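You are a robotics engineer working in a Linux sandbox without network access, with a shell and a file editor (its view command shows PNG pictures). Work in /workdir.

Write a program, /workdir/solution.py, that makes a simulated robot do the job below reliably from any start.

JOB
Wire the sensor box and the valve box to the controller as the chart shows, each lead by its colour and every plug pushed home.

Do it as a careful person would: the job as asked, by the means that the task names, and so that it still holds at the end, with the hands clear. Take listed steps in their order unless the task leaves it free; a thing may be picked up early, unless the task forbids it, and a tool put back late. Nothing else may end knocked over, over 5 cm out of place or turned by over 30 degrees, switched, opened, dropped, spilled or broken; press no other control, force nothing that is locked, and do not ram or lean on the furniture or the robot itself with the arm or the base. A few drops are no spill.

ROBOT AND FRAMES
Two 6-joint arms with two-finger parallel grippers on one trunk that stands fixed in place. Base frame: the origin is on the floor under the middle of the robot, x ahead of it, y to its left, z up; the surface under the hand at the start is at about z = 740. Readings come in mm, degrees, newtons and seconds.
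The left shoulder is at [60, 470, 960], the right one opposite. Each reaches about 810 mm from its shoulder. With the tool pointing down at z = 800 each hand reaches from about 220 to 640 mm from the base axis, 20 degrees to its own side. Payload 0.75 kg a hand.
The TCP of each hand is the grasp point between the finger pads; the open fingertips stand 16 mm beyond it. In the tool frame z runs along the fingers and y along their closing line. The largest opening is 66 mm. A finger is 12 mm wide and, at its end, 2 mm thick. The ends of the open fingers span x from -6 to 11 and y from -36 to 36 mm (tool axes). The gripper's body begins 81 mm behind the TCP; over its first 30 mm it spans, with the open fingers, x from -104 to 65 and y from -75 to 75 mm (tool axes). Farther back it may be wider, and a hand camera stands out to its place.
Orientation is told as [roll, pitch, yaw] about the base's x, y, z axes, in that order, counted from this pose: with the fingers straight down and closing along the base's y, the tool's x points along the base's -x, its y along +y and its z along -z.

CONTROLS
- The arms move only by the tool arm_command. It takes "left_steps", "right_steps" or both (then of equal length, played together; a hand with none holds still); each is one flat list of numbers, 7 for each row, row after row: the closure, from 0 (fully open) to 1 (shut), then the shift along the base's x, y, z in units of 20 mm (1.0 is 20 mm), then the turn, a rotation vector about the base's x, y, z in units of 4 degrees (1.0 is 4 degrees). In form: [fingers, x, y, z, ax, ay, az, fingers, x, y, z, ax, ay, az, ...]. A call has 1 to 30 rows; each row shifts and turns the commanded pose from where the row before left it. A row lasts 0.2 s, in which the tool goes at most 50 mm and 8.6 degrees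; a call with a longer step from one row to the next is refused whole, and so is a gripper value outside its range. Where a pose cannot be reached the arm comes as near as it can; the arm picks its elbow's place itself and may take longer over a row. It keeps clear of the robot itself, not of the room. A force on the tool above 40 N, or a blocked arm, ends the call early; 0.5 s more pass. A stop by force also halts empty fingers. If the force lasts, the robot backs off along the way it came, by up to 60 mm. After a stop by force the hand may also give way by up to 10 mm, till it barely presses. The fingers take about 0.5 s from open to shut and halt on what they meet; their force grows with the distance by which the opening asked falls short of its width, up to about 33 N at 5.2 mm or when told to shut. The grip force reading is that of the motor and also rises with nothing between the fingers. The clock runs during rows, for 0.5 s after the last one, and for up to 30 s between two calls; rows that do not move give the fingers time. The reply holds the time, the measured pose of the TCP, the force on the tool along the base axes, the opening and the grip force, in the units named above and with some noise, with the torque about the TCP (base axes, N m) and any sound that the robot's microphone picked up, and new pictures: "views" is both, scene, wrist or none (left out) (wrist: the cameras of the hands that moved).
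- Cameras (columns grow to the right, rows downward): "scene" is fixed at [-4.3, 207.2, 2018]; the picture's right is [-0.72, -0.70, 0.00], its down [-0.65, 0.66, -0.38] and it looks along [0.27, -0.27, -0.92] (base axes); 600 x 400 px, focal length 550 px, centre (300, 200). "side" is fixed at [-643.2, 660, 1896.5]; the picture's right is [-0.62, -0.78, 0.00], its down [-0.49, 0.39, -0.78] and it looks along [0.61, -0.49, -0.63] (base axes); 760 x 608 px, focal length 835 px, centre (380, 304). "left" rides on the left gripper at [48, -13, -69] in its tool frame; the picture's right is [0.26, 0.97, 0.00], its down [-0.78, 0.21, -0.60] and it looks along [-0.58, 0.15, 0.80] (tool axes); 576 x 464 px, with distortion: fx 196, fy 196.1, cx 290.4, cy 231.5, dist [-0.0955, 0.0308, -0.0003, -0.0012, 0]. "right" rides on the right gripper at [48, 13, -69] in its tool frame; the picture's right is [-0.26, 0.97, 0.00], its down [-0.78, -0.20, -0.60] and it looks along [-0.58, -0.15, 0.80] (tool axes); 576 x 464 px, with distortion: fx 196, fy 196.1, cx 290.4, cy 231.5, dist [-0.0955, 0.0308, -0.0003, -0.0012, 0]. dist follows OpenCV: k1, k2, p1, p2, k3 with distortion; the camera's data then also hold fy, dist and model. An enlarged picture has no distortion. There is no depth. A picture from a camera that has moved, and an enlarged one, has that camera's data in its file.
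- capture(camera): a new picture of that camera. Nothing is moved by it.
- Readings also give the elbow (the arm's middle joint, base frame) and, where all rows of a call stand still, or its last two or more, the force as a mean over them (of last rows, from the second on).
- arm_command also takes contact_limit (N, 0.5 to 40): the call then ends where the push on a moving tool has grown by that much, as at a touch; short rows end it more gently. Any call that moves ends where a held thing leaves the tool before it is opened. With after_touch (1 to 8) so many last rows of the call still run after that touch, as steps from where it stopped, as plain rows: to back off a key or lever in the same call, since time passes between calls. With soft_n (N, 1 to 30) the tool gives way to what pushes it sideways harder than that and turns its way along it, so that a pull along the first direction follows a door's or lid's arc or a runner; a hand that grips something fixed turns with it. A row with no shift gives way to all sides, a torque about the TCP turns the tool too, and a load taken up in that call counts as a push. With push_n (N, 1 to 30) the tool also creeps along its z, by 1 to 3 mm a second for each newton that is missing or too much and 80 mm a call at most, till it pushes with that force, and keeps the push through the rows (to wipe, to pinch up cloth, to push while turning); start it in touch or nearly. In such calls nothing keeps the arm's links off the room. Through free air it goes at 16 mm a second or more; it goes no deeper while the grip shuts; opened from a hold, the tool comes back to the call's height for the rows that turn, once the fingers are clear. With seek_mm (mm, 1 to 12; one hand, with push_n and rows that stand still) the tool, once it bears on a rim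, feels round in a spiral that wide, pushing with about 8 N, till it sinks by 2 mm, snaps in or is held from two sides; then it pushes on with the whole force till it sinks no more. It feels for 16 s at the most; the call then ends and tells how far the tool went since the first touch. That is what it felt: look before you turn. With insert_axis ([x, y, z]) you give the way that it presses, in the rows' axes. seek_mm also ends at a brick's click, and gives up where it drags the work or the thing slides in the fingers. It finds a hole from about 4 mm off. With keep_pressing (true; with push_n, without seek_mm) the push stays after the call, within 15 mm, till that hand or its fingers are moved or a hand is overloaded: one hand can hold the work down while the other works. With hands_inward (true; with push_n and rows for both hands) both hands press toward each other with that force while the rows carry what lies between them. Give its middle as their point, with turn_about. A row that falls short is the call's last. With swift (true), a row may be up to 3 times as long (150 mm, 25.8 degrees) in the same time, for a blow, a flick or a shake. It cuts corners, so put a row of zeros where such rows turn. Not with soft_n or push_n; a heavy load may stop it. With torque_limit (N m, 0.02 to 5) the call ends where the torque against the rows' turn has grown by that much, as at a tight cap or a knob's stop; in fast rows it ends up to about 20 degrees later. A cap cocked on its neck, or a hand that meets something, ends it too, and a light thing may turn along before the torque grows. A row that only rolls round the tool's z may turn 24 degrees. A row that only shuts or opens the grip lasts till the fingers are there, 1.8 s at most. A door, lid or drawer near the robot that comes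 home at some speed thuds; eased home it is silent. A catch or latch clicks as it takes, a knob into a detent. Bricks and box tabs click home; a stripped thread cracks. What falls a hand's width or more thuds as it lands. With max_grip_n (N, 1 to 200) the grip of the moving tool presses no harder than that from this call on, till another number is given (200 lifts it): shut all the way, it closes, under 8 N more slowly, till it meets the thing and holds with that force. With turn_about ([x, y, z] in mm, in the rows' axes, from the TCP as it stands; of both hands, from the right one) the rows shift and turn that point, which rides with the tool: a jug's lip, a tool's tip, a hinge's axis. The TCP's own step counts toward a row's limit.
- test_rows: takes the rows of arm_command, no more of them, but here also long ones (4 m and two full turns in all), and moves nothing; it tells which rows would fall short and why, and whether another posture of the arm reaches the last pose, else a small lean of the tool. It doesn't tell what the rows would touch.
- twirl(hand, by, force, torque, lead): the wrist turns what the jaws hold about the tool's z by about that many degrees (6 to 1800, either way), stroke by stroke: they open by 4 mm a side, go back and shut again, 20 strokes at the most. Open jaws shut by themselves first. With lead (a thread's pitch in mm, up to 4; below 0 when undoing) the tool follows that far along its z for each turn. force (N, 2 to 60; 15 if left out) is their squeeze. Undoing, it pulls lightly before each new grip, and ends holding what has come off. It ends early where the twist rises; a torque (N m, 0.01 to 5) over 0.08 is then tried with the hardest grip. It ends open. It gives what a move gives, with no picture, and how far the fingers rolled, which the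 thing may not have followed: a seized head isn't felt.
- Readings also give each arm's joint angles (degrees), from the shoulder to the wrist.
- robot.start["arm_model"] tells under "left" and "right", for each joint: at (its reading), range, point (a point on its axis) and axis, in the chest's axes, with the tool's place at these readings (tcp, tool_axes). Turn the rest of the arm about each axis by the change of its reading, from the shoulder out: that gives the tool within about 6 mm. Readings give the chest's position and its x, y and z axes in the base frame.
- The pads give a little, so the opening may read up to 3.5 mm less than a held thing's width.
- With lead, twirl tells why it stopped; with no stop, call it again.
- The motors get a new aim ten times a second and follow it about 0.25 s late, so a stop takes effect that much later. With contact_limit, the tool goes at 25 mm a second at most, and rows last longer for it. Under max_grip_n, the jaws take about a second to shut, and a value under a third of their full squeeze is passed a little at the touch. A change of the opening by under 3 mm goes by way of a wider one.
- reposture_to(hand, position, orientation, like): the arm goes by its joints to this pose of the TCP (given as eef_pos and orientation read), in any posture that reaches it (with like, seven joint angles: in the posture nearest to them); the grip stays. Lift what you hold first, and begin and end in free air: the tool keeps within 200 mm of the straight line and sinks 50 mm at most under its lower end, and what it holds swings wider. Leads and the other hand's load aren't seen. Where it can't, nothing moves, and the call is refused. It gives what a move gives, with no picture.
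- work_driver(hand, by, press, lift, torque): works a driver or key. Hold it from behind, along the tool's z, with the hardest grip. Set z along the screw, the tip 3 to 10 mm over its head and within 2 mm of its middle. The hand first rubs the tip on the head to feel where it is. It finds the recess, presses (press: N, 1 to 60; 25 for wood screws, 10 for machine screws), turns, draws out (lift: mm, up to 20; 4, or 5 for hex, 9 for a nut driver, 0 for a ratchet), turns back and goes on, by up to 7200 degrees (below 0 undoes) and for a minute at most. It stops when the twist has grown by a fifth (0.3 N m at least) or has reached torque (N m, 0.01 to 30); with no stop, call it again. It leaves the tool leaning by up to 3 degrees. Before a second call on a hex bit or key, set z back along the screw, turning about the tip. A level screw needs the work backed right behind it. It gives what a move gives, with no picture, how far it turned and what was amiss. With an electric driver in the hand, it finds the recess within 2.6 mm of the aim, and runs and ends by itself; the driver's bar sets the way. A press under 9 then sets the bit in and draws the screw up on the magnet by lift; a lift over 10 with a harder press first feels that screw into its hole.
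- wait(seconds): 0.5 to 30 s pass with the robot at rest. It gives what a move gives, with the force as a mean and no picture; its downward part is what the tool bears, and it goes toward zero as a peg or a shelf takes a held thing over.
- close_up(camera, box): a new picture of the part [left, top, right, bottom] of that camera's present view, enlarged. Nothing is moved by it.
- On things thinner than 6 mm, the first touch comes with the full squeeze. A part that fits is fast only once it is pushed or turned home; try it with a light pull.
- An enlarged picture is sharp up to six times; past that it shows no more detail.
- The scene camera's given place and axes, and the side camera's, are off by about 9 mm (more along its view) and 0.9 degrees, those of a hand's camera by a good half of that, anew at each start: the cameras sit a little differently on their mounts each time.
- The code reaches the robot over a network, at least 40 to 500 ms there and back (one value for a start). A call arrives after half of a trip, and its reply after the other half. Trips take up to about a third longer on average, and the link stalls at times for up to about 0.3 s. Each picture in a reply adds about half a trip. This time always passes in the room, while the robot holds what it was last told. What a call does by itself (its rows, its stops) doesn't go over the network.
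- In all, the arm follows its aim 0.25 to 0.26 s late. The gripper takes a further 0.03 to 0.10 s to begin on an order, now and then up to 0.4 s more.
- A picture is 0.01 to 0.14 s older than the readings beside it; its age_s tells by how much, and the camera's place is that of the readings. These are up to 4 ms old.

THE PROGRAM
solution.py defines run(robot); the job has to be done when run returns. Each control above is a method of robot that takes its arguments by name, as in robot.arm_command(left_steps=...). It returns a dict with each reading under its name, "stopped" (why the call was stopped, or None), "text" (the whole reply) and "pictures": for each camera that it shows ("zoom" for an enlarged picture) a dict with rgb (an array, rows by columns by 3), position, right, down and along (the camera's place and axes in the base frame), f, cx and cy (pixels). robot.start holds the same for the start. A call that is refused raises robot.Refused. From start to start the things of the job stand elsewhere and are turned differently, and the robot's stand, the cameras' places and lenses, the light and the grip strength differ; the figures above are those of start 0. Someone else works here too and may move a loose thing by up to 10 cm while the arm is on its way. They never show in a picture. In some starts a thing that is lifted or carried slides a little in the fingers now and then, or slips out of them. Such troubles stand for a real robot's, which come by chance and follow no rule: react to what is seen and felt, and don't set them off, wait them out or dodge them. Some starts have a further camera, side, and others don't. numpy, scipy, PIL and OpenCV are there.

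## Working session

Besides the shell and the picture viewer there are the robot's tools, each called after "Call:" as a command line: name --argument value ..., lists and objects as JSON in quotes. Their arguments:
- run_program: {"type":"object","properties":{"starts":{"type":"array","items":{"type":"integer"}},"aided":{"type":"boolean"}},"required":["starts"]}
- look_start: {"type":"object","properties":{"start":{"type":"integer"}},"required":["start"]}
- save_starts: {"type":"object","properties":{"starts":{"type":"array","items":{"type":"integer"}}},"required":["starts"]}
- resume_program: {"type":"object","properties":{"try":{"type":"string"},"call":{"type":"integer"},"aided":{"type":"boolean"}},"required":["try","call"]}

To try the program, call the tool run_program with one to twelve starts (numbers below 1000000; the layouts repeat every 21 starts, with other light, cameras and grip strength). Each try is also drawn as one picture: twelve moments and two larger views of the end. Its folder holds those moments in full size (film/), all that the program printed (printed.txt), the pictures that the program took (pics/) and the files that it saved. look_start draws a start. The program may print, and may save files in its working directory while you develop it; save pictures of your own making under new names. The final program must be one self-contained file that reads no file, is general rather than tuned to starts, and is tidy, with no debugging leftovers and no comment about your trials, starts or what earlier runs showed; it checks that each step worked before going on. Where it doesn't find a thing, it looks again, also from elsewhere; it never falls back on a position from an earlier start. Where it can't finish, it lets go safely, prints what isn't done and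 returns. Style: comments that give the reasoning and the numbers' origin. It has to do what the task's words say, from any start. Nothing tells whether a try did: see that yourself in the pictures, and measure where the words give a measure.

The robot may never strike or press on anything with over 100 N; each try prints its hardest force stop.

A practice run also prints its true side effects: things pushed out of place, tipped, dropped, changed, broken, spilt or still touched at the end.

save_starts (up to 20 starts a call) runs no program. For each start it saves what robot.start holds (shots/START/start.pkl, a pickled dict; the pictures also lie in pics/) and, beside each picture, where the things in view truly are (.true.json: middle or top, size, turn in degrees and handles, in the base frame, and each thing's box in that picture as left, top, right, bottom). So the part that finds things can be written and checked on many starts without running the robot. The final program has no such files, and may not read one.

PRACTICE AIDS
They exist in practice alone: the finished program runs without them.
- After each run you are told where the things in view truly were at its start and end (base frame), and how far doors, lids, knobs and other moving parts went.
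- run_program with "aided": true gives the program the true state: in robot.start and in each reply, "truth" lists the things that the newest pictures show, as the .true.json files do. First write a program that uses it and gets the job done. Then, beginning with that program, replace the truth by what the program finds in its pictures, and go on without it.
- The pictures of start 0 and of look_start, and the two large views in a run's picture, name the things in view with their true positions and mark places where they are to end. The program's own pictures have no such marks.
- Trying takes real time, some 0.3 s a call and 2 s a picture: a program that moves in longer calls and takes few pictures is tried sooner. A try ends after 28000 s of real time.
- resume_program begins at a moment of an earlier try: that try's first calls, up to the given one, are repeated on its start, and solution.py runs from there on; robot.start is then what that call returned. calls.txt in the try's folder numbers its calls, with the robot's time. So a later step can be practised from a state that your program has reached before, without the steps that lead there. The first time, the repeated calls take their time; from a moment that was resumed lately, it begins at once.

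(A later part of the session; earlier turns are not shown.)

```bash
cd /workdir; cat src/a_geom.py src/b_vision.py
```

```text
import copy
import functools
import itertools
from types import SimpleNamespace

import cv2
import numpy as np
from scipy.ndimage import map_coordinates
from scipy.optimize import least_squares
from scipy.spatial.transform import Rotation

rad = np.radians
UP = np.array([0.0, 0.0, 1.0])


# ---------------------------------------------------------------- geometry

def pose(rotation=np.eye(3), position=(0, 0, 0)):
    out = np.eye(4)
    out[:3, :3], out[:3, 3] = rotation, position
    return out


def turn(vector):
    return Rotation.from_rotvec(vector).as_matrix()


def apply(frame, points):
    return np.asarray(points, float) @ frame[:3, :3].T + frame[:3, 3]


def nudged(frame, change):
    """The frame shifted by change[:3] and turned about its own origin by change[3:]."""
    return pose(turn(change[3:]) @ frame[:3, :3], frame[:3, 3] + change[:3])


def difference(goal, frame):
    """The change for which nudged(frame, change) is the goal."""
    return np.r_[goal[:3, 3] - frame[:3, 3],
                 Rotation.from_matrix(goal[:3, :3] @ frame[:3, :3].T).as_rotvec()]


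def unit(vector):
    return vector / np.linalg.norm(vector, axis=-1, keepdims=True)


def pointing(position, heading, rise=0.0):
    """A frame whose x has this heading and rise, and whose y is level."""
    return pose(turn(UP * heading) @ turn([0, -rise, 0]), position)


def heading_of(frame):
    return np.arctan2(frame[1, 0], frame[0, 0])


def wrapped(angle):
    return (angle + np.pi) % (2 * np.pi) - np.pi


def nearest_rotation(matrix):
    left, _, right = np.linalg.svd(matrix)
    return left @ right


# ---------------------------------------------------------------- pictures

class Picture:
    """One picture. `read` is the camera's pose as reported, `pose` the best guess of it."""

    def __init__(self, data):
        self.rgb = data["rgb"].astype(np.float32)
        self.grey = self.rgb.mean(axis=2)
        self.height, self.width = self.grey.shape
        axes = np.array([data["right"], data["down"], data["along"]]).T
        self.read = self.pose = pose(nearest_rotation(axes), data["position"])
        self.f = data["f"]
        # The given centre counts from the picture's edge, an array from its first pixel's middle.
        self.lens = np.array([[self.f, 0, data["cx"] - 0.5],
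                              [0, data.get("fy", self.f), data["cy"] - 0.5], [0, 0, 1]])
        self.dist = np.array(data.get("dist", np.zeros(5)), float)
        self._masks = {}

    @property
    def eye(self):
        return self.pose[:3, 3]

    def reduced(self, scale):
        """A smaller copy of the picture."""
        small, size = copy.copy(self), np.round(scale * np.array([self.width, self.height])).astype(int)
        small.rgb = cv2.resize(self.rgb, tuple(size), interpolation=cv2.INTER_AREA)
        small.grey, small._masks, (small.width, small.height) = small.rgb.mean(axis=2), {}, size
        x, y = size / [self.width, self.height]
        small.f, small.lens = self.f * x, np.array([[x, 0, (x - 1) / 2], [0, y, (y - 1) / 2], [0, 0, 1]]) @ self.lens
        return small

    def project(self, points, camera=None):
        """Pixels of world points. What lies behind the camera lands far outside."""
        camera = self.pose if camera is None else camera
        local = (np.asarray(points, float) - camera[:3, 3]) @ camera[:3, :3]
        x, y = np.moveaxis(local[..., :2] / np.maximum(local[..., 2:], 1e-3), -1, 0)
        k1, k2, p1, p2, k3 = self.dist
        r = np.minimum(x * x + y * y, 9.0)
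        gain = 1 + r * (k1 + r * (k2 + r * k3))
        u = x * gain + 2 * p1 * x * y + p2 * (r + 2 * x * x)
        v = y * gain + 2 * p2 * x * y + p1 * (r + 2 * y * y)
        pixels = np.stack([u, v], -1) * np.diag(self.lens)[:2] + self.lens[:2, 2]
        return np.where(local[..., 2:] > 1, np.clip(pixels, -1e4, 1e4), -1e4)

    def rays(self, pixels):
        """Unit directions, in the world, of an (n, 2) array of pixels."""
        flat = cv2.undistortPointsIter(np.asarray(pixels, float).reshape(-1, 1, 2), self.lens,
                                       self.dist, None, None, (3, 30, 1e-9)).reshape(-1, 2)
        return unit(np.c_[flat, np.ones(len(flat))]) @ self.pose[:3, :3].T

    def on_level(self, pixels, height):
        """Where the pixels' rays meet a level plane; rays that don't go down end far away."""
        rays = self.rays(pixels)
        return self.eye + rays * ((self.eye[2] - height) / np.maximum(-rays[:, 2:], 1e-3))

    def shows(self, pixels, margin=0):
        return np.all((pixels >= margin) & (pixels <= np.array([self.width, self.height]) - 1 - margin), -1)

    def sample(self, image, pixels):
        return map_coordinates(image, [pixels[..., 1], pixels[..., 0]], order=1, mode="nearest")

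    def mask(self, kind):
        """1 where the picture has a lead's colour, any of them ("lead"), or the fingers' "black"."""
        if kind not in self._masks:
            hue, saturation, value = cv2.split(cv2.cvtColor(self.rgb / 255, cv2.COLOR_RGB2HSV))
            if kind == "lead":
                found = sum(self.mask(colour) for colour in HUES) > 0
            elif kind == "black":
                found = (self.rgb.max(axis=2) < 0.42 * np.percentile(self.grey, 90)) & (self.mask("lead") == 0)
            else:
                middle, spread, least = HUES[kind]
                found = ((abs((hue - middle + 180) % 360 - 180) < spread)
                         & (saturation > least) & (saturation * value > 0.11))
            self._masks[kind] = found.astype(np.float32)
        return self._masks[kind]

    def strength(self, colour):
        """How much of the colour each pixel has; it steps up at a lead's edge on any ground."""
        r, g, b = cv2.split(self.rgb)
        return {"red": r - np.maximum(g, b), "yellow": np.minimum(r, g) - b,
                "green": g - np.maximum(r, b), "blue": b - np.maximum(r, g)}[colour]


# Per colour: hue and its spread in degrees, and the least saturation. Under warm light the beige
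# table reaches a saturation of 0.5, hence the higher limit for its neighbours, red and yellow.
HUES = {"red": (0, 17, 0.55), "yellow": (48, 14, 0.62), "green": (132, 35, 0.38), "blue": (224, 15, 0.42)}


class Outline:
    """Points on a thing's outline, in its own frame, with the directions along and out of it."""

    def __init__(self, points, along, outward):
        self.points, self.along, self.outward = (
            np.broadcast_to(np.asarray(part, float), np.shape(points)) for part in (points, along, outward))

    @staticmethod
    def joined(parts):
        return Outline(*(np.concatenate([getattr(part, name) for part in parts])
                         for name in ("points", "along", "outward")))

    @staticmethod
    def line(start, end, outward, count):
        start, end = np.array(start, float), np.array(end, float)
        share = (np.arange(count)[:, None] + 0.5) / count
        return Outline(start + share * (end - start), unit(end - start), outward)


def find_edges(picture, image, pixels, normals, reach, least_step):
    """Searches along each normal, `reach` pixels either way, for the place where the image falls
    most steeply. Gives the offsets, and whether there is a clear edge of the expected direction."""
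    steps = np.arange(-np.ceil(reach) - 1, np.ceil(reach) + 1.1, 0.5)
    places = pixels[:, None] + normals[:, None] * steps[:, None]
    values = picture.sample(image, places)
    fall = values[:, :-4] - values[:, 4:]
    rows = np.arange(len(pixels))
    best = 1 + np.argmax(fall[:, 1:-1] * (1 - 0.3 * abs(steps[3:-3]) / (reach + 1)), axis=1)
    before, peak, after = fall[rows, best - 1], fall[rows, best], fall[rows, best + 1]
    bend = before - 2 * peak + after
    between = np.clip(0.5 * (before - after) / np.minimum(bend, -1e-6), -1, 1)
    offsets = steps[best + 2] + 0.5 * between
    found = pixels + normals * offsets[:, None]
    across = normals[:, ::-1] * [1, -1]
    aside = abs(picture.sample(image, found + across) - picture.sample(image, found - across))
    return offsets, (peak > least_step) & (aside < 0.4 * peak) & (bend < 0) & picture.shows(found, 3)


def fit_outline(picture, image, outline_at, place, prior, reaches, least_step, accept=None, start=None):
    """Fits parameters so that an outline lies on the image's edges (bright inside, dark outside).

    outline_at(x) gives the Outline and place(x, points) its pixels. prior holds the standard
    deviations of the parameters about zero. Each entry of reaches is one round's search width in
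    pixels. accept(inner, outer) may veto edges by the pixels just inside and outside of them.
    Gives the parameters, the outline and which of its points found their edge."""
    prior = np.asarray(prior, float)
    x = np.zeros(len(prior)) if start is None else np.array(start, float)
    for reach in reaches:
        outline = outline_at(x)
        pixels = place(x, outline.points)
        along = place(x, outline.points + 0.1 * outline.along) - pixels
        normals = unit(along[:, ::-1] * [1, -1] + 1e-12)
        normals *= np.sign(((place(x, outline.points + 0.1 * outline.outward) - pixels) * normals).sum(1))[:, None]
        offsets, good = find_edges(picture, image, pixels, normals, reach, least_step)
        edges = pixels + normals * offsets[:, None]
        if accept:
            good &= accept(edges - 2.5 * normals, edges + 2.5 * normals)

        def misses(x):
            return ((place(x, outline.points) - edges) * normals).sum(1)

        slopes = np.stack([(misses(x + 1e-3 * d) + offsets) / 1e-3 for d in np.diag(prior)], 1)
        # Tukey weights, narrowed step by step, drop the edges of other things. An edge point is
        # taken as good to 0.5 px, which allows for the errors that its neighbours share.
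        step = np.zeros(len(x))
        for width in np.geomspace(2.0 * reach, max(0.4 * reach, 1.0), 6):
            weights = good * np.maximum(1 - ((slopes @ step - offsets) / width) ** 2, 0) ** 2 / 0.5 ** 2
            information = slopes.T @ (slopes * weights[:, None]) + np.eye(len(x))
            step = np.linalg.solve(information, slopes.T @ (weights * offsets) - x / prior)
        x = x + step * prior
    return x, outline, good & (abs(misses(x)) < 1.0)


# ---------------------------------------------------------------- the fingers

# A fingertip in the tool frame, measured in the hand cameras' pictures: its end runs from TIP_FAR
# to TIP_NEAR (the camera's side), and the finger flares above it.
TIP_FAR, TIP_NEAR, TIP_Z, TIP_THICK = -1.6, 8.55, 16.0, 1.9


def finger_outline(opening):
    parts = []
    for side in (1, -1):
        far = np.array([TIP_FAR, side * opening / 2, TIP_Z])
        near = np.array([TIP_NEAR, side * opening / 2, TIP_Z])
        outer = near + [0, side * TIP_THICK, 0]
        parts += [Outline.line(far, far + 25 * np.array([-0.35, 0.10 * side, -1]), [-1, -side, 0], 20),
                  Outline.line(far + [0.7, 0, 0], near - [0.7, 0, 0], [0, -side, 1], 12),
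                  Outline.line(outer, outer + 20 * np.array([0.19, 0.43 * side, -1]), [1, side, 0], 20)]
    return Outline.joined(parts)


def find_mount(picture, mount, opening):
    """The camera's true pose in the tool frame, from the fingertips' outline, or None."""
    outline = finger_outline(opening)
    inside, outside = (outline.points + side * unit(outline.outward) for side in (-0.8, 1.2))
    # The mount is off by about 5 mm, more along its view: try all places within three times that.
    grid = np.mgrid[-15:15.1, -15:15.1, -24:24.1:2].reshape(3, -1).T @ mount[:3, :3].T
    light = cv2.GaussianBlur(np.log(picture.rgb.max(axis=2) + 10), (0, 0), 1.5)
    contrast = (picture.sample(light, picture.project(outside - grid[:, None], mount))
                - picture.sample(light, picture.project(inside - grid[:, None], mount)))
    shift = grid[np.argmax(np.clip(contrast, -0.3, 0.6).mean(axis=1))]
    x, _, found = fit_outline(
        picture, -picture.grey, lambda x: outline, lambda x, points: picture.project(points, nudged(mount, x)),
        [8, 8, 8, rad(0.5), rad(0.5), rad(0.5)], (8, 5, 3, 2), 12, start=np.r_[shift, 0, 0, 0])
    return nudged(mount, x) if min(half.mean() for half in np.split(found, 2)) > 0.7 else None


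# ---------------------------------------------------------------- the boxes

# Sizes read off rectified pictures of the boxes' fronts. A box's frame lies on its front, in the
# middle of its sockets; x points into the box and y to the left.
TABLE = 740.0
SOCKET_Z = TABLE + 36.0
SOCKET_RADIUS = 8.5
BOX_TOPS = (58.0, 31.0, 58.0)                # with the sensor and the valve that stand on them
BOX_DEPTH, BOX_END = 70.0, 31.0
BOX_SOCKETS = ((25.0, -25.0), (112.5, 67.5, 22.5, -22.5, -67.5, -112.5), (25.0, -25.0))
BOX_APART = 225.0                            # about this far from the controller's middle to a box's
SOCKETS = [(box, y) for box, places in enumerate(BOX_SOCKETS) for y in places]
SOCKET_NAMES = ("sensor +", "sensor SIG", "24 V", "IN 1", "IN 2", "OUT 1", "OUT 2", "0 V", "valve +", "valve -")


def find_discs(picture):
    """The middles of the dark round things, placed at the range where they would be sockets."""
    grey = cv2.GaussianBlur(picture.grey, (0, 0), 0.6)
    size = int(picture.f * 0.3) | 1
    ground = cv2.morphologyEx(grey, cv2.MORPH_CLOSE, np.ones((size, size), np.uint8))
    dark = cv2.morphologyEx((grey < 0.62 * ground).astype(np.uint8), cv2.MORPH_OPEN, np.ones((2, 2), np.uint8))
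    middles = []
    for contour in cv2.findContours(np.roll(dark, (-1, -1), (0, 1)), cv2.RETR_LIST, cv2.CHAIN_APPROX_NONE)[0]:
        if not 20 <= len(contour) <= 600:
            continue
        centre, sizes, angle = cv2.fitEllipse(contour)
        if min(sizes) < 6 or max(sizes) > 2.5 * min(sizes):
            continue
        spokes = np.linspace(0, 2 * np.pi, 36, endpoint=False)
        axes = turn(UP * rad(angle))[:2, :2]
        circle = np.c_[np.cos(spokes), np.sin(spokes)]
        pixels = centre + (circle * (np.array(sizes) + 1) / 2) @ axes.T + 0.5
        normals = unit((circle / sizes) @ axes.T)
        offsets, good = find_edges(picture, -picture.grey, pixels, normals, 2, 10)
        good &= abs(offsets) < 1.5
        if good.mean() < 0.85:
            continue
        rays = picture.rays((pixels + normals * offsets[:, None])[good])
        view = unit(rays.mean(axis=0))
        across = np.linalg.svd(view[None])[2][1:]
        centre, sizes, _ = cv2.fitEllipse((1000 * rays @ across.T).astype(np.float32))
        view = unit(view + np.array(centre) @ across / 1000)
        middles.append(picture.eye + view * 2000 * SOCKET_RADIUS / max(sizes))
    return np.array(middles).reshape(-1, 3)


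class Row:
    """The three boxes: sensor, controller and valve, from left to right. `numbers` holds the
    controller's x, y, z and heading, then each end box's x, y and heading from a straight row."""

    def __init__(self, numbers):
        self.numbers = np.array(numbers, float)
< truncated lines 313-379 >
... along, 0.4 * np.linalg.norm(np.cross(misses, along), axis=2))
                match = tuple((k, misses[k].argmin()) for k in range(len(places)) if misses[k].min() < slack[k])
                matches[match] = len(match)
    ranked = sorted(matches, key=matches.get, reverse=True)
    if not ranked or len(ranked[0]) < 5:
        return None
    if any(len(other) == len(ranked[0]) and not set(other) & set(ranked[0]) for other in ranked[1:]):
        return None
    return {socket: discs[disc] for socket, disc in ranked[0]}


# ---------------------------------------------------------------- the plugs

# A plug's frame lies in the middle of its barrel, with x toward the pin. The profile, as pairs of
# x and radius, was read off an enlarged side view: strain relief, taper, barrel, front face.
PLUG_RADIUS = 6.38
PLUG_FRONT = 15.4
PIN_LENGTH = 14.2
PIN_TIP = PLUG_FRONT + PIN_LENGTH
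PROFILE = np.array([[-27.2, 2.7], [-20.4, 3.93], [-PLUG_FRONT, PLUG_RADIUS], [PLUG_FRONT, PLUG_RADIUS], [PLUG_FRONT, 0]])


def plug_outline(eye):
    """The outline of a plug as seen from `eye`, which is given in the plug's frame."""
    far, toward = np.hypot(eye[1], eye[2]), np.arctan2(eye[2], eye[1])
    steps = np.diff(PROFILE, axis=0)
    normals = unit(np.c_[-steps[:, 1], steps[:, 0]])
    # A stretch of the profile faces the eye at angles round the axis whose cosine exceeds this.
    limits = (PROFILE[:-1, 1] - normals[:, 0] / np.maximum(normals[:, 1], 1e-6) * (eye[0] - PROFILE[:-1, 0])) / far
    parts = []
    for k, count in enumerate((4, 5, 24)):
        for side in (1, -1):
            if abs(limits[k]) < 0.97:
                angle = toward + side * np.arccos(limits[k])
                spoke = np.array([0, np.cos(angle), np.sin(angle)])
                ends = [[x, 0, 0] + radius * spoke for x, radius in PROFILE[k:k + 2]]
                parts.append(Outline.line(*ends, normals[k, 1] * spoke + [normals[k, 0], 0, 0], count))
    angles = np.linspace(0, 2 * np.pi, 36, endpoint=False)
    for k in (2, 3):                         # the barrel's rims, where one side faces the eye and one doesn't
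        angle = toward + angles[(np.cos(angles) > limits[k - 1]) != (np.cos(angles) > limits[k])]
        spokes = np.c_[0 * angle, np.cos(angle), np.sin(angle)]
        outward = normals[k - 1] + normals[k]
        parts.append(Outline([PROFILE[k, 0], 0, 0] + PROFILE[k, 1] * spokes, np.cross([1, 0, 0], spokes),
                             outward[1] * spokes + [outward[0], 0, 0]))
    return Outline.joined(parts)


class Plug:
    """A plug as one picture showed it. Of its outline, `sides` is the share found on the worse of
    the barrel's sides, and `front` and `back` count the points found on its rim and its taper."""

    def __init__(self, frame, outline, found):
        self.frame, self.edges = frame, int(found.sum())
        x = outline.points[:, 0]
        barrel = np.flatnonzero((x > PROFILE[2, 0] + 0.1) & (x < PLUG_FRONT - 0.1))
        self.sides = min(half.mean() for half in np.split(found[barrel], 2)) if len(barrel) else 0.0
        self.front = int(found[x > PLUG_FRONT - 0.1].sum())
        self.back = int(found[x < PROFILE[2, 0] + 0.1].sum())

    @property
    def middle(self):
        return self.frame[:3, 3]


def fit_plug(picture, colour, frame, prior, reaches):
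    """Fits a plug near `frame`. prior: its sureness along x, y, z and about y and z of that frame."""
    def at(x):
        return frame @ pose(turn([0, x[3], x[4]]), x[:3])

    def accept(inner, outer):
        own = picture.mask(colour)
        return (picture.sample(own, inner) > 0.5) & (picture.sample(own, outer) < 0.5)

    x, outline, found = fit_outline(
        picture, picture.strength(colour), lambda x: plug_outline(apply(np.linalg.inv(at(x)), picture.eye)),
        lambda x, points: picture.project(apply(at(x), points)), prior, reaches, 8, accept)
    return Plug(at(x), outline, found)


def plug_likeness(picture, colour, middles, axes):
    """How well plugs with these middles and axes explain the picture's patch of the colour, up to 1.
    Where a finger or another lead may hide them, the picture counts for little either way."""
    inside = np.array([(x, y) for x in np.linspace(-14, 14, 7) for y in (-4.7, 0, 4.7)]
                      + [(-18, 2.7), (-18, -2.7), (-22, 0), (-25, 0), (-28, 0), (-30, 0)])
    outside = np.array([(x, y) for x in np.linspace(-13, 13, 4) for y in (-9, 9)]
                       + [(x, y) for x in (-23, -26, -29) for y in (-5.8, 5.8)])
    ahead = np.array([(x, y) for x in (2, 5) for y in (-3.5, 0, 3.5)])
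    views = unit(middles - picture.eye)
    across = unit(np.cross(views, axes))
    # Seen aslant, the front rim bulges forward.
    cosine = np.minimum(abs((views * axes).sum(1)), 0.9)
    bulge = PLUG_FRONT + PLUG_RADIUS * cosine / np.sqrt(1 - cosine ** 2)

    def pixels(spots, shift=0.0):
        along = spots[None, :, :1] + np.reshape(shift, (-1, 1, 1))
        return picture.project(middles[:, None] + along * axes[:, None] + spots[None, :, 1:] * across[:, None])

    own = picture.mask(colour)
    hidden = np.clip(picture.mask("lead") + picture.mask("black") - own, 0, 1)
    spots = pixels(inside)
    score = np.where(picture.shows(spots), picture.sample(own + 0.55 * hidden, spots), 0.5).mean(1)
    return (score - 0.6 * picture.sample(own, pixels(outside)).mean(1)
            - 0.3 * picture.sample(own, pixels(ahead, bulge)).mean(1))


def find_plugs(picture, colour, table, wanted):
    """All plugs of the colour that lie on the table where wanted(points) allows them."""
    own = cv2.morphologyEx(picture.mask(colour).astype(np.uint8), cv2.MORPH_CLOSE, np.ones((3, 3), np.uint8))
    thickness = cv2.distanceTransform(own, cv2.DIST_L2, 5)
    ridge = np.argwhere((thickness > 1.4) & (thickness >= cv2.dilate(thickness, np.ones((3, 3))) - 0.01))[:, ::-1]
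    if not len(ridge):
        return []
    level = table + 6.0
    spots = picture.on_level(ridge, level)
    scale = np.linalg.norm(spots - picture.eye, axis=1) * ((picture.rays(ridge) @ picture.pose[:3, 2]) / picture.f)
    radii = thickness[ridge[:, 1], ridge[:, 0]] * scale
    # A cable's radius is 1.9 mm, so what is twice as thick may be a plug.
    order = [k for k in np.argsort(-radii) if 3.4 < radii[k] < 14]
    order = [k for k, allowed in zip(order, wanted(spots[order])) if allowed] if order else []
    headings, shifts, sideways = np.mgrid[0:2 * np.pi:rad(7.5), -12:12.1:2, -1.5:1.6:1.5].reshape(3, -1)
    axes = np.c_[np.cos(headings), np.sin(headings), 0 * headings]
    tried, plugs = [], []
    for k in order:
        if any(np.linalg.norm(spots[k] - spot) < 9 for spot in tried) or len(tried) > 14:
            continue
        tried.append(spots[k])
        middles = spots[k] + shifts[:, None] * axes + sideways[:, None] * np.cross(UP, axes)
        scores = plug_likeness(picture, colour, middles, axes)
        best = np.argmax(scores)
        if scores[best] < 0.6:
            continue
        frame = pointing(middles[best], headings[best])
        reach = max(2.0, 1.5 / scale[k])
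        plug = fit_plug(picture, colour, frame, [8, 8, 6, rad(3), rad(10)], np.geomspace(reach, 1.5, 4))
        plug.likeness = plug_likeness(picture, colour, plug.middle[None], plug.frame[None, :3, 0])[0]
        if plug.likeness > 0.7 and plug.sides > 0.25 and plug.front + plug.back >= 5:
            plugs.append(plug)
    plugs.sort(key=lambda plug: -plug.likeness - 0.2 * plug.sides)
    return [plug for k, plug in enumerate(plugs)
            if all(np.linalg.norm(np.cross(unit(better.middle - picture.eye), plug.middle - picture.eye)) > 10
                   for better in plugs[:k])]


def find_held(picture, colour, expected):
    """The plug between the fingers, which may have slid or tipped there, or None."""
    # At its glossy edge the colour fades over 1 mm. With 2.7 pixels to the mm that is a clear step.
    picture = picture.reduced(min(1.0, 2.7 * np.linalg.norm(expected[:3, 3] - picture.eye) / picture.f))
    along, up, tip = np.mgrid[-14:14.1:2, -6:8.1:2, -rad(48):rad(49):rad(6)].reshape(3, -1)
    middles = apply(expected, np.c_[along, 0 * up, up])
    axes = np.c_[np.cos(tip), 0 * tip, np.sin(tip)] @ expected[:3, :3].T
    likely = np.argsort(-plug_likeness(picture, colour, middles, axes))[:18:3]
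    guesses = [expected] + [expected @ pointing([along[k], 0, up[k]], 0, tip[k]) for k in likely]
    # The flat fingers keep the plug in their middle plane.
    plugs = [fit_plug(picture, colour, guess, [5, 0.2, 4, rad(12), rad(1)], np.geomspace(6, 1.5, 5)) for guess in guesses]
    note('held', [(p.edges, p.front, p.back) for p in plugs])
    sound = [plug for plug in plugs if plug.front >= 6 and plug.back >= 10
             and abs(apply(np.linalg.inv(expected) @ plug.frame, [[0, 0, 0], [PIN_TIP, 0, 0]])[:, 1]).max() < 2.5]
    if sound:
        return max(sound, key=lambda plug: plug.edges + 2 * (plug is plugs[0]))
    # If the camera sits far to one side, a finger hides the front. The back alone will do for a
    # plug that has stayed as it was gripped.
    plug = fit_plug(picture, colour, expected, [3, 0.2, 1.2, rad(1.2), rad(1)], np.geomspace(6, 1.5, 5))
    note('back only', plug.edges, plug.front, plug.back)
    return plug if plug.back >= 15 and plug.edges >= 30 else None


def find_gap(picture, colour, socket):
    """How far the front of a plug in this socket stands off the box, or None if none is seen."""
    pixel = picture.f / np.linalg.norm(socket[:3, 3] - picture.eye)
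    plugs = [fit_plug(picture, colour, socket @ pose(position=[-PLUG_FRONT - gap, 0, 0]),
                      [3, 0.4, 0.4, rad(2), rad(2)], np.geomspace(max(1.5 * pixel, 2), 1.5, 4)) for gap in (0, 4, 8, 12)]
    best = max(plugs, key=lambda plug: plug.edges)
    gap = -apply(np.linalg.inv(socket), best.middle)[0] - PLUG_FRONT
    note('gap', colour, gap, best.edges, best.sides, best.front, best.back)
    return gap if best.edges >= 25 and best.front + best.back >= 8 and gap < PIN_LENGTH else None


# ---------------------------------------------------------------- the cables

CABLE_RADIUS = 2.0


def find_cables(picture, colour, plug):
    """Points on the cables round a lying plug, in its frame. A cable may hang in the air, so its
    range is told by its thickness, to about 4 mm."""
    # Off its axis the picture stretches what it shows, so it is redrawn as if aimed at the plug.
    view = unit(plug.middle - picture.eye)
    step, across = 0.002, np.linalg.svd(view[None])[2][1:]
    rays = view + np.moveaxis(np.mgrid[-0.5:0.5:step, -0.5:0.5:step], 0, -1) @ across
    pixels = picture.project(picture.eye + 100 * rays)
    to_plug = np.linalg.inv(plug.frame)
    eye, block, points = apply(to_plug, picture.eye), np.ones((3, 3)), []
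    for kind in HUES:
        own = ((picture.sample(picture.mask(kind), pixels) > 0.5) & picture.shows(pixels)).astype(np.uint8)
        thickness = cv2.distanceTransform(cv2.morphologyEx(own, cv2.MORPH_CLOSE, block), cv2.DIST_L2, 0)
        ridge = (thickness > 4) & (thickness > cv2.dilate(thickness, block) - 0.3)
        count, total, squares = (cv2.GaussianBlur(ridge * thickness ** power, (0, 0), 10)[ridge] for power in range(3))
        ways = rays[ridge] @ to_plug[:3, :3].T
        ranges = CABLE_RADIUS / (step * total / count) * np.sqrt(np.linalg.norm(ways, axis=1))
        to_table = (eye[2] + PLUG_RADIUS - CABLE_RADIUS) / np.maximum(-ways[:, 2], 1e-3)
        # What seems far under the table is a sliver of a cable; what is too high, or tapers, is a plug.
        found = eye + ways * np.minimum(ranges, to_table)[:, None]
        keep = (ranges < 1.2 * to_table) & (found[:, 2] < 45) & (squares * count < 1.01 * total ** 2)
        if kind == colour:                   # not the plug itself, nor its own tail
            level = eye + ways * (eye[2] / np.maximum(-ways[:, 2:], 1e-3))
            keep &= (abs(level[:, 1]) > PLUG_RADIUS + 1) | (level[:, 0] > PLUG_FRONT + 10)
        points.append(found[keep])
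    return np.concatenate(points)


# ---------------------------------------------------------------- the chart

def read_chart(pictures, row):
    """The two sockets that each colour joins, or None if the pictures don't show all of it.

    The chart has a dot for each socket, in the sockets' order, and each lead is a U under them."""
    # It leans back behind the boxes. On a plane about there, 1 mm a pixel, it appears upright.
    up, left = np.mgrid[290:20:-1.0, 550:-550:-1.0]
    plane = apply(row.frame, np.stack([110 + 0.57 * up, left, 0.82 * up - (SOCKET_Z - TABLE)], -1))
    layers = {kind: np.zeros(up.shape, np.float32) for kind in (*HUES, "light")}
    for picture in pictures:
        pixels = picture.project(plane)
        shown = picture.shows(pixels)
        for kind, layer in layers.items():
            image = picture.rgb.max(axis=2) if kind == "light" else picture.mask(kind)
            layer[shown] = picture.sample(image, pixels[shown])
    paper = cv2.morphologyEx(layers["light"], cv2.MORPH_CLOSE, np.ones((31, 31)))
    dark = cv2.GaussianBlur(1 - layers["light"] / (paper + 1), (0, 0), 2.5)
    ends = {}
    for colour in HUES:
        line = layers[colour] > 0.5
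        # Closing bridges the places where one line crosses another.
        count, labels = cv2.connectedComponents(cv2.morphologyEx(line.astype(np.uint8), cv2.MORPH_CLOSE, np.ones((17, 17))))
        for label in sorted(range(1, count), key=lambda label: -(labels == label).sum()):
            spots = np.argwhere(line & (labels == label))
            (top, first), (bottom, last) = spots.min(axis=0), spots.max(axis=0)
            if last - first < 30 or bottom - top < 25 or len(spots) > 0.6 * (last - first) * (bottom - top):
                continue
            legs = [spots[side * (spots[:, 1] - (first + last) / 2) >= 0] for side in (-1, 1)]
            tips = [leg[leg[:, 0] < leg[:, 0].min() + 4].mean(axis=0) for leg in legs]
            if all(map_coordinates(dark, [[tip[0] - 5], [tip[1]]], order=1, mode="nearest")[0] > 0.25 for tip in tips):
                ends[colour] = tips
                break
    note('chart', ends)
    if len(ends) < len(HUES):
        return None
    # The dots without a line are the dark places on the straight line through the lines' ends.
    tips = np.concatenate(list(ends.values()))
    columns = np.arange(tips[:, 1].min(), tips[:, 1].max())
    rows = np.polyval(np.polyfit(tips[:, 1], tips[:, 0], 1), columns) - 2
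    darkness = map_coordinates(dark, [rows, columns], order=1, mode="nearest")
    dots = list(tips[:, 1])
    for k in np.argsort(-darkness):
        if darkness[k] > 0.42 and min(abs(columns[k] - dot) for dot in dots) > 15:
            dots.append(columns[k])
    note('dots', np.sort(dots), darkness[np.clip(np.array(dots) - columns[0], 0, len(columns) - 1).astype(int)])
    if len(dots) != len(SOCKETS):
        return None
    return {colour: tuple(sorted(dots).index(tip[1]) for tip in pair) for colour, pair in ends.items()}
```

```bash
cd /workdir; cat src/c_arm.py src/d_survey.py
```

```text
# ---------------------------------------------------------------- an arm

FULL_OPENING = 66.0
HAND_DOWN = np.diag([-1.0, 1.0, -1.0])       # the tool's axes when its orientation reads zero
JOINTS = [0, 1, 3, 4, 5, 6]                  # of the seven that are read, the third is fixed
PLAY = rad([0.2, 0.5, 0.33, 0, 0, 0])        # half the lag that a joint shows on turning round
STIFFNESS = 1000.0 * np.array([78, 270, 230, 55, 115, 30])    # N mm a radian: force read against lag
OFFSET_DOUBT = rad([1.2, 1.2, 1.2, 3.5, 2.5, 3.5])            # "mostly 2 to 6 degrees", mainly in the wrist


class Unfinished(Exception):
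    """The job can't go on."""


def hand(position, heading=0.0, lean=0.0):
    """The tool's pose with the fingers leaning forward by `lean` from straight down."""
    return pointing(position, heading, lean) @ pose(HAND_DOWN)


class Arm:
    """One arm, moved in true poses.

    Its true joint angles are the read ones plus `offsets`, which the camera measures on the boxes.
    Its motors reach an angle only if they are aimed past it: by `sag` for the weight, which is
    learnt from the readings, and by PLAY in the direction of travel for the friction."""

    def __init__(self, robot, side):
        self.robot, self.side = robot, side
        self.sign = 1 if side == "left" else -1
        start, model = robot.start, robot.start["arm_model"][side]
        chest = pose(nearest_rotation(np.array(start["chest axes"]).T), start["chest position"])
        self.zero = rad(model["at"])[JOINTS]
        self.limits = rad(model["range"])[JOINTS]
        self.pivots = apply(chest, np.array(model["point"])[JOINTS])
        self.axes = unit(np.array(model["axis"])[JOINTS]) @ chest[:3, :3].T
        self.tool = chest @ pose(nearest_rotation(np.array(model["tool_axes"]).T), model["tcp"])
        self.offsets = self.surveyed = np.zeros(6)
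        self.doubt = np.diag(OFFSET_DOUBT ** 2)
        self.sag, self.joints = np.zeros(6), self.zero
        self.aim = self.take(start)
        self.whole_view = Picture(start["pictures"][side])
        self.told_mount = self.mount = np.linalg.inv(self.aim) @ self.whole_view.read
        self.asked = FULL_OPENING

    # -- kinematics

    def chain(self, joints):
        """The tool's pose at these joint angles, and its change per radian of each of them."""
        frame, axes, pivots = np.eye(4), [], []
        for axis, pivot, angle in zip(self.axes, self.pivots, joints - self.zero):
            axes.append(frame[:3, :3] @ axis)
            pivots.append(apply(frame, pivot))
            rotation = turn(axis * angle)
            frame = frame @ pose(rotation, pivot - rotation @ pivot)
        frame = frame @ self.tool
        return frame, np.r_[np.cross(axes, frame[:3, 3] - np.array(pivots)).T, np.array(axes).T]

    def solve(self, goal, joints):
        """The joint angles for a pose, near the given ones, or None if there are none."""
        for _ in range(40):
            frame, slopes = self.chain(joints)
            miss = difference(goal, frame)
            if np.abs(miss * [1, 1, 1, 300, 300, 300]).max() < 0.005:
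                return joints
            step = np.linalg.lstsq(slopes, miss, rcond=None)[0]
            joints = joints + step / max(1.0, np.abs(step).max() / 0.35)
        return None

    def reach_margin(self, goal):
        """By how many mm the wrist could go farther from the shoulder; below 0 if out of reach."""
        shoulder, elbow, wrist = self.pivots[[1, 2, 4]]
        length = np.linalg.norm(elbow - shoulder) + np.linalg.norm(wrist - elbow)
        return length - np.linalg.norm(apply(goal @ np.linalg.inv(self.tool), wrist) - shoulder)

    def allows(self, joints):
        """Whether true joint angles are well within range, with the wrist bent the usual way.
        A straight wrist would have to spin for the smallest sideways turn."""
        read = joints - self.offsets
        return (np.all((read > self.limits[:, 0] + rad(5)) & (read < self.limits[:, 1] - rad(5)))
                and min(read[4], joints[4]) > rad(7) and abs(read[3]) < rad(125))

    def posture(self, goal):
        """The true joint angles for a pose, or None if the arm can't take it."""
        joints = self.solve(goal, self.zero) if self.reach_margin(goal) > 8 else None
        if joints is None:
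            return None
        if joints[4] < 0:
            joints = joints * [1, 1, 1, 1, -1, 1] + np.pi * np.array([0, 0, 0, 1, 0, 1])
        joints = wrapped(joints)
        return joints if self.allows(joints) else None

    def strain(self, goal):
        """0 for an easy pose and inf for an impossible one. A stretched arm, a nearly straight
        wrist and a joint near its limit each add up to 6."""
        joints = self.posture(goal)
        if joints is None:
            return np.inf
        to_limit = abs((joints - self.offsets)[:, None] - self.limits).min()
        room = np.array([self.reach_margin(goal) / 60, joints[4] / rad(25), (to_limit - rad(5)) / rad(8)])
        return 6 * (np.maximum(1 - room, 0) ** 2).sum()

    @property
    def pose(self):
        return self.chain(self.joints + self.offsets)[0]

    # -- readings

    def take(self, reply):
        """Notes a reply's readings and gives the tool's pose as read."""
        rotation = Rotation.from_euler("xyz", reply[self.side + "_orientation"], degrees=True).as_matrix()
        read = pose(rotation @ HAND_DOWN, reply[self.side + "_eef_pos"])
        self.update_joints(read, rad(reply[self.side + "_joint angles"])[JOINTS])
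        self.opening = reply[self.side + "_gripper_width"]
        self.force = np.array(reply[self.side + "_wrist_force"])
        self.stopped, self.heard = reply["stopped"], str(reply.get("heard"))
        return read

    def update_joints(self, read, rough):
        joints = self.solve(read, rough)     # the pose is read finer than the joints
        self.joints = rough if joints is None else joints

    def look(self, spots=None, box=None):
        """An enlarged picture from the hand: round some world points, or of a box of its view."""
        if box is None:
            size = np.array([self.whole_view.width, self.whole_view.height])
            pixels = np.clip(self.whole_view.project(spots, self.pose @ self.mount), 0, size)
            low, high = pixels.min(axis=0), pixels.max(axis=0)
            half = size / 2 * np.clip(((high - low) / size).max(), 1 / 6, 1.0)
            middle = np.clip((low + high) / 2, half, size - half)
            box = [int(round(edge)) for edge in np.r_[middle - half, middle + half]]
        picture = Picture(self.robot.close_up(camera=self.side, box=box)["pictures"]["zoom"])
        self.update_joints(picture.read @ np.linalg.inv(self.told_mount), self.joints)
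        picture.pose = self.pose @ self.mount
        return picture

    def correct(self, picture, row):
        """Corrects the offsets, and the picture's pose, by the sockets in the picture. Each time
        it starts from the survey, so that errors can't pile up. Gives how much of each rim was found."""
        tool, slopes = self.chain(self.joints + self.surveyed)
        picture.pose = tool @ self.mount
        slopes[:3] += np.cross(slopes[3:].T, picture.eye - tool[:3, 3]).T
        root = np.linalg.cholesky(self.doubt)
        x, rims = row.fit(picture, slopes @ root)
        found = rims.max() >= 0.3
        self.offsets = self.surveyed + found * root @ x
        picture.pose = self.pose @ self.mount
        note('corr', (self.pose[:3, 3] - tool[:3, 3]), float(rims.max()))
        return rims * found

    # -- moving

    def send(self, aims, rest=2):
        """Aims the motors at these poses, one a row, and then holds still for `rest` rows."""
        closure = float(np.clip(1 - self.asked / FULL_OPENING, 0, 1))
        rows = []
        for aim in aims:
            step = difference(aim, self.aim)
            count = int(np.ceil(max(np.linalg.norm(step[:3]) / 45, np.linalg.norm(step[3:]) / rad(8), 0.1)))
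            rows += [[closure, *(step[:3] / 20 / count), *(step[3:] / rad(4) / count)]] * count
            self.aim = aim
        rows += [[closure, 0, 0, 0, 0, 0, 0]] * rest
        for first in range(0, len(rows), 30):
            steps = [float(number) for row in rows[first:first + 30] for number in row]
            read = self.take(self.robot.arm_command(**{self.side + "_steps": steps}))
            if self.stopped:                 # a stop aims the motors at where the arm stands
                self.aim = read
                return False
        return True

    def glide(self, change):
        """Changes the joint angles that the motors are aimed at by change(these angles), gently."""
        aimed = self.solve(self.aim, self.joints + self.sag)
        return aimed is not None and self.send(
            [self.chain(aimed + share * change(aimed))[0] for share in (0.3, 0.6, 0.85, 1)], rest=3)

    def ease(self, shift=np.zeros(3), push=np.zeros(3)):
        """Changes the aim just so that the tool goes on by `shift` and pushes harder by `push`.
        Aiming straight past an obstacle wouldn't push straight, as the joints differ in stiffness."""
        slopes = self.chain(self.joints + self.offsets)[1]
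        return self.glide(lambda _: np.linalg.solve(slopes, np.r_[shift, 0, 0, 0]) + slopes[:3].T @ push / STIFFNESS)

    def creep(self, goal, end, learn):
        """One short step to a true pose on the way to `end`. Each joint turns only toward its last
        angle, so that its friction stays on one side and can be learnt along with the sag."""
        was = self.joints
        slopes = self.chain(was + self.offsets)[1]
        step, whole = (np.linalg.solve(slopes, difference(frame, self.pose)) for frame in (goal, end))
        way = np.clip(whole / rad(0.05), -1, 1)
        done = self.glide(lambda aimed: was + step + self.sag + PLAY * way - aimed)
        miss, moved = was + step - self.joints, self.joints - was
        # A joint that stands ahead of its place only waits for its aim to catch up.
        waiting = (miss * way < 0) & ((whole - moved) * way > 0) & (moved * way < rad(0.03))
        self.sag = self.sag + done * learn * ~waiting * np.clip(miss, -rad(1.5), rad(1.5))
        return done

    def follow(self, path, learn):
        """Goes through these read joint angles, one set a row, making up for sag and friction.
        The share `learn` of the miss at the end is put down to sag."""
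        aimed = self.solve(self.aim, self.joints + self.sag)
        drag = side = np.clip(0 if aimed is None else aimed - self.joints - self.sag, -PLAY, PLAY)
        steps = np.diff(np.r_[[self.joints], path], axis=0)
        ahead = steps.copy()                 # how far each joint still goes before it turns round
        for k in range(len(steps) - 2, -1, -1):
            ahead[k] += np.where(ahead[k] * ahead[k + 1] > 0, ahead[k + 1], 0)
        aims = []
        for joints, way in zip(path, ahead):
            side = np.where(abs(way) > rad(0.03), PLAY * np.sign(way), side)
            drag = (drag + side) / 2         # a sudden change would swing the joint past its place
            aims.append(self.chain(joints + self.sag + drag)[0])
        done = self.send(aims)
        if done:
            self.sag = self.sag + learn * np.clip(path[-1] - self.joints, -rad(1.5), rad(1.5))
        return done

    def path_to(self, goals, pace):
        """Read joint angles through true poses, `pace` mm a row and slower toward the end. The way
        is straight where the joints allow it. None if a pose can't be reached."""
        frame, joints, path = self.pose, self.joints + self.offsets, []
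        for goal in goals:
            change = difference(goal, frame)
            length = max(np.linalg.norm(change[:3]), np.linalg.norm(change[3:]) * 250, 0.01)
            left = [0.0]
            while left[-1] < length:
                gentle = min(0.7, length / 12) + 0.7 * left[-1] if goal is goals[-1] else pace
                left.append(left[-1] + min(pace, gentle))
            shares, leg = 1 - np.array(left[-2::-1]) / left[-1], [joints]
            for share in shares:
                leg.append(self.solve(nudged(frame, share * change), leg[-1]))
                if leg[-1] is None or not self.allows(leg[-1]):
                    end = self.posture(goal)
                    if end is None:
                        return None
                    leg = [joints, *(joints + shares[:, None] * (end - joints))]
                    break
            path += leg[1:]
            frame, joints = goal, leg[-1]
        return np.array(path) - self.offsets

    def go(self, *goals, pace=30.0, opening=None, within=None, learn=0.6):
        """Moves through true poses; with `within`, corrects till the tool is that near the last.
        Tells whether it got there unhindered."""
        if opening is not None:
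            self.asked = opening
        for _ in range(4):
            path = self.path_to(goals, pace)
            if path is None or not self.follow(path, learn):
                return False
            if within is None or np.linalg.norm(self.pose[:3, 3] - goals[-1][:3, 3]) < within:
                break
            goals = goals[-1:]
        return True

    def grip(self, opening):
        self.asked = opening
        self.send([], rest=4)                # the fingers need up to 0.9 s


# ---------------------------------------------------------------- getting to know the place

def parking(arm):
    return hand([290, arm.sign * 400, 930], 0, rad(20))


def calibrate_camera(arm):
    """Measures where the camera truly sits on the hand."""
    for lean in (35, 15, 55, 0):             # each lean puts another ground behind the fingertips
        arm.go(hand([320, arm.sign * 230, 900], 0, rad(lean)), opening=40.0)
        tips = apply(arm.pose, [(x, y, TIP_Z - z) for x in (-22, 22) for y in (-46, 46) for z in (0, 15)])
        mount = find_mount(arm.look(tips), arm.told_mount, arm.opening)
        if mount is not None:
            arm.mount = mount
            return
    raise Unfinished(f"the {arm.side} camera doesn't show the fingertips")


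def overview(arm):
    """Two enlarged pictures, of the left and the right of what lies before the fingers."""
    return [arm.look(box=box) for box in ([0, 0, 316, 255], [260, 0, 576, 255])]


def row_from(match):
    """A straight row through the middles of the matched sockets."""
    ys = np.array([y + (1 - box) * BOX_APART for box, y in SOCKETS])[list(match)]
    middles = np.array(list(match.values()))
    left = unit((ys - ys.mean()) @ middles)
    middle = middles.mean(axis=0) - ys.mean() * left
    return Row([*middle[:2], SOCKET_Z, np.arctan2(-left[0], left[1]), *np.zeros(6)])


def adjust(row, arms, sightings):
    """Fits the row and the arms' offsets to all sightings of sockets. A sighting holds an arm, its
    read joint angles, and {socket: its middle in the camera's frame}."""
    prior = np.r_[100, 100, 3, 1, np.tile([3, 3, rad(3)], 2), np.tile(OFFSET_DOUBT, len(arms))]
    usual = np.r_[row.numbers[:2], SOCKET_Z, row.numbers[3], np.zeros(len(prior) - 4)]

    def misses(x):
        numbers = usual + x * prior
        middles, offsets, out = Row(numbers[:10]).middles, numbers[10:].reshape(-1, 6), [x]
        for arm, joints, seen in sightings:
            camera = arm.chain(joints + offsets[arms.index(arm)])[0] @ arm.mount
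            expected, found = apply(np.linalg.inv(camera), middles[list(seen)]), np.array(list(seen.values()))
            ranges = np.linalg.norm(expected, axis=1)
            # A socket's direction is good to 0.5 mm, given the offsets' drift, and its range to 2 %.
            out += [((unit(expected) - unit(found)) * ranges[:, None]).ravel() / 0.5,
                    (np.linalg.norm(found, axis=1) / ranges - 1) / 0.02]
        return np.concatenate(out)

    start = (np.r_[row.numbers, np.concatenate([arm.offsets for arm in arms])] - usual) / prior
    fit = least_squares(misses, start, loss="soft_l1", f_scale=3, max_nfev=30)
    numbers, information = usual + fit.x * prior, fit.jac.T @ fit.jac
    for k, arm in enumerate(arms):
        own = slice(10 + 6 * k, 16 + 6 * k)
        arm.offsets = arm.surveyed = numbers[own]
        # The offsets change by some tenths of a degree with the posture and the load.
        arm.doubt = np.linalg.inv(information[own, own]) * np.outer(prior[own], prior[own]) + np.eye(6) * rad(0.25) ** 2
    note('adjust', fit.cost, len(fit.fun), abs(fit.fun).max(), numbers[:10], np.degrees(numbers[10:]))
    return Row(numbers[:10])


def sight_sockets(arm, row=None):
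    """A sighting from where the arm stands, or None, and its pictures. Without a row to go by,
    the sockets must show their pattern."""
    pictures = overview(arm)
    discs = [find_discs(picture) for picture in pictures]
    discs = np.array([*discs[0], *(disc for disc in discs[1] if all(np.linalg.norm(discs[0] - disc, axis=1) > 20))])
    match = match_row(discs) if len(discs) else None
    if match is None and row is not None and len(discs):
        misses = np.linalg.norm(row.middles[:, None] - discs[None], axis=2)
        match = {socket: discs[miss.argmin()] for socket, miss in enumerate(misses) if miss.min() < 20}
    note('sight', arm.side, len(discs), sorted(match or []))
    if not match:
        return None, pictures
    camera = np.linalg.inv(pictures[0].pose)
    return (arm, arm.joints, {socket: apply(camera, middle) for socket, middle in match.items()}), pictures


def survey(arms):
    """Finds the boxes, and with them the errors of both arms' readings."""
    row, sightings = None, []
    for arm in arms:
        arm.go(parking(arm))
    for arm in arms:
        calibrate_camera(arm)
        for x, y, lean in ((300, 170, 48), (340, 90, 52), (270, 250, 55), (360, 200, 45)):
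            arm.go(hand([x, arm.sign * y, 900], 0, rad(lean)), opening=FULL_OPENING)
            sighting, _ = sight_sockets(arm)
            if sighting:
                break
        else:
            raise Unfinished(f"the {arm.side} camera doesn't find the boxes")
        sightings.append(sighting)
        row = row or row_from({socket: apply(arm.pose @ arm.mount, middle) for socket, middle in sighting[2].items()})
        row = adjust(row, arms, sightings)
        # Nearer views, from the postures of the work, tell the joints' offsets apart.
        for y in (60, 200):
            if arm.go(row.frame @ hand([-130, arm.sign * y, 70], 0, rad(48))):
                sighting, _ = sight_sockets(arm, row)
                sightings += [sighting] if sighting else []
                row = adjust(row, arms, sightings)
        arm.go(parking(arm))
    return row
```

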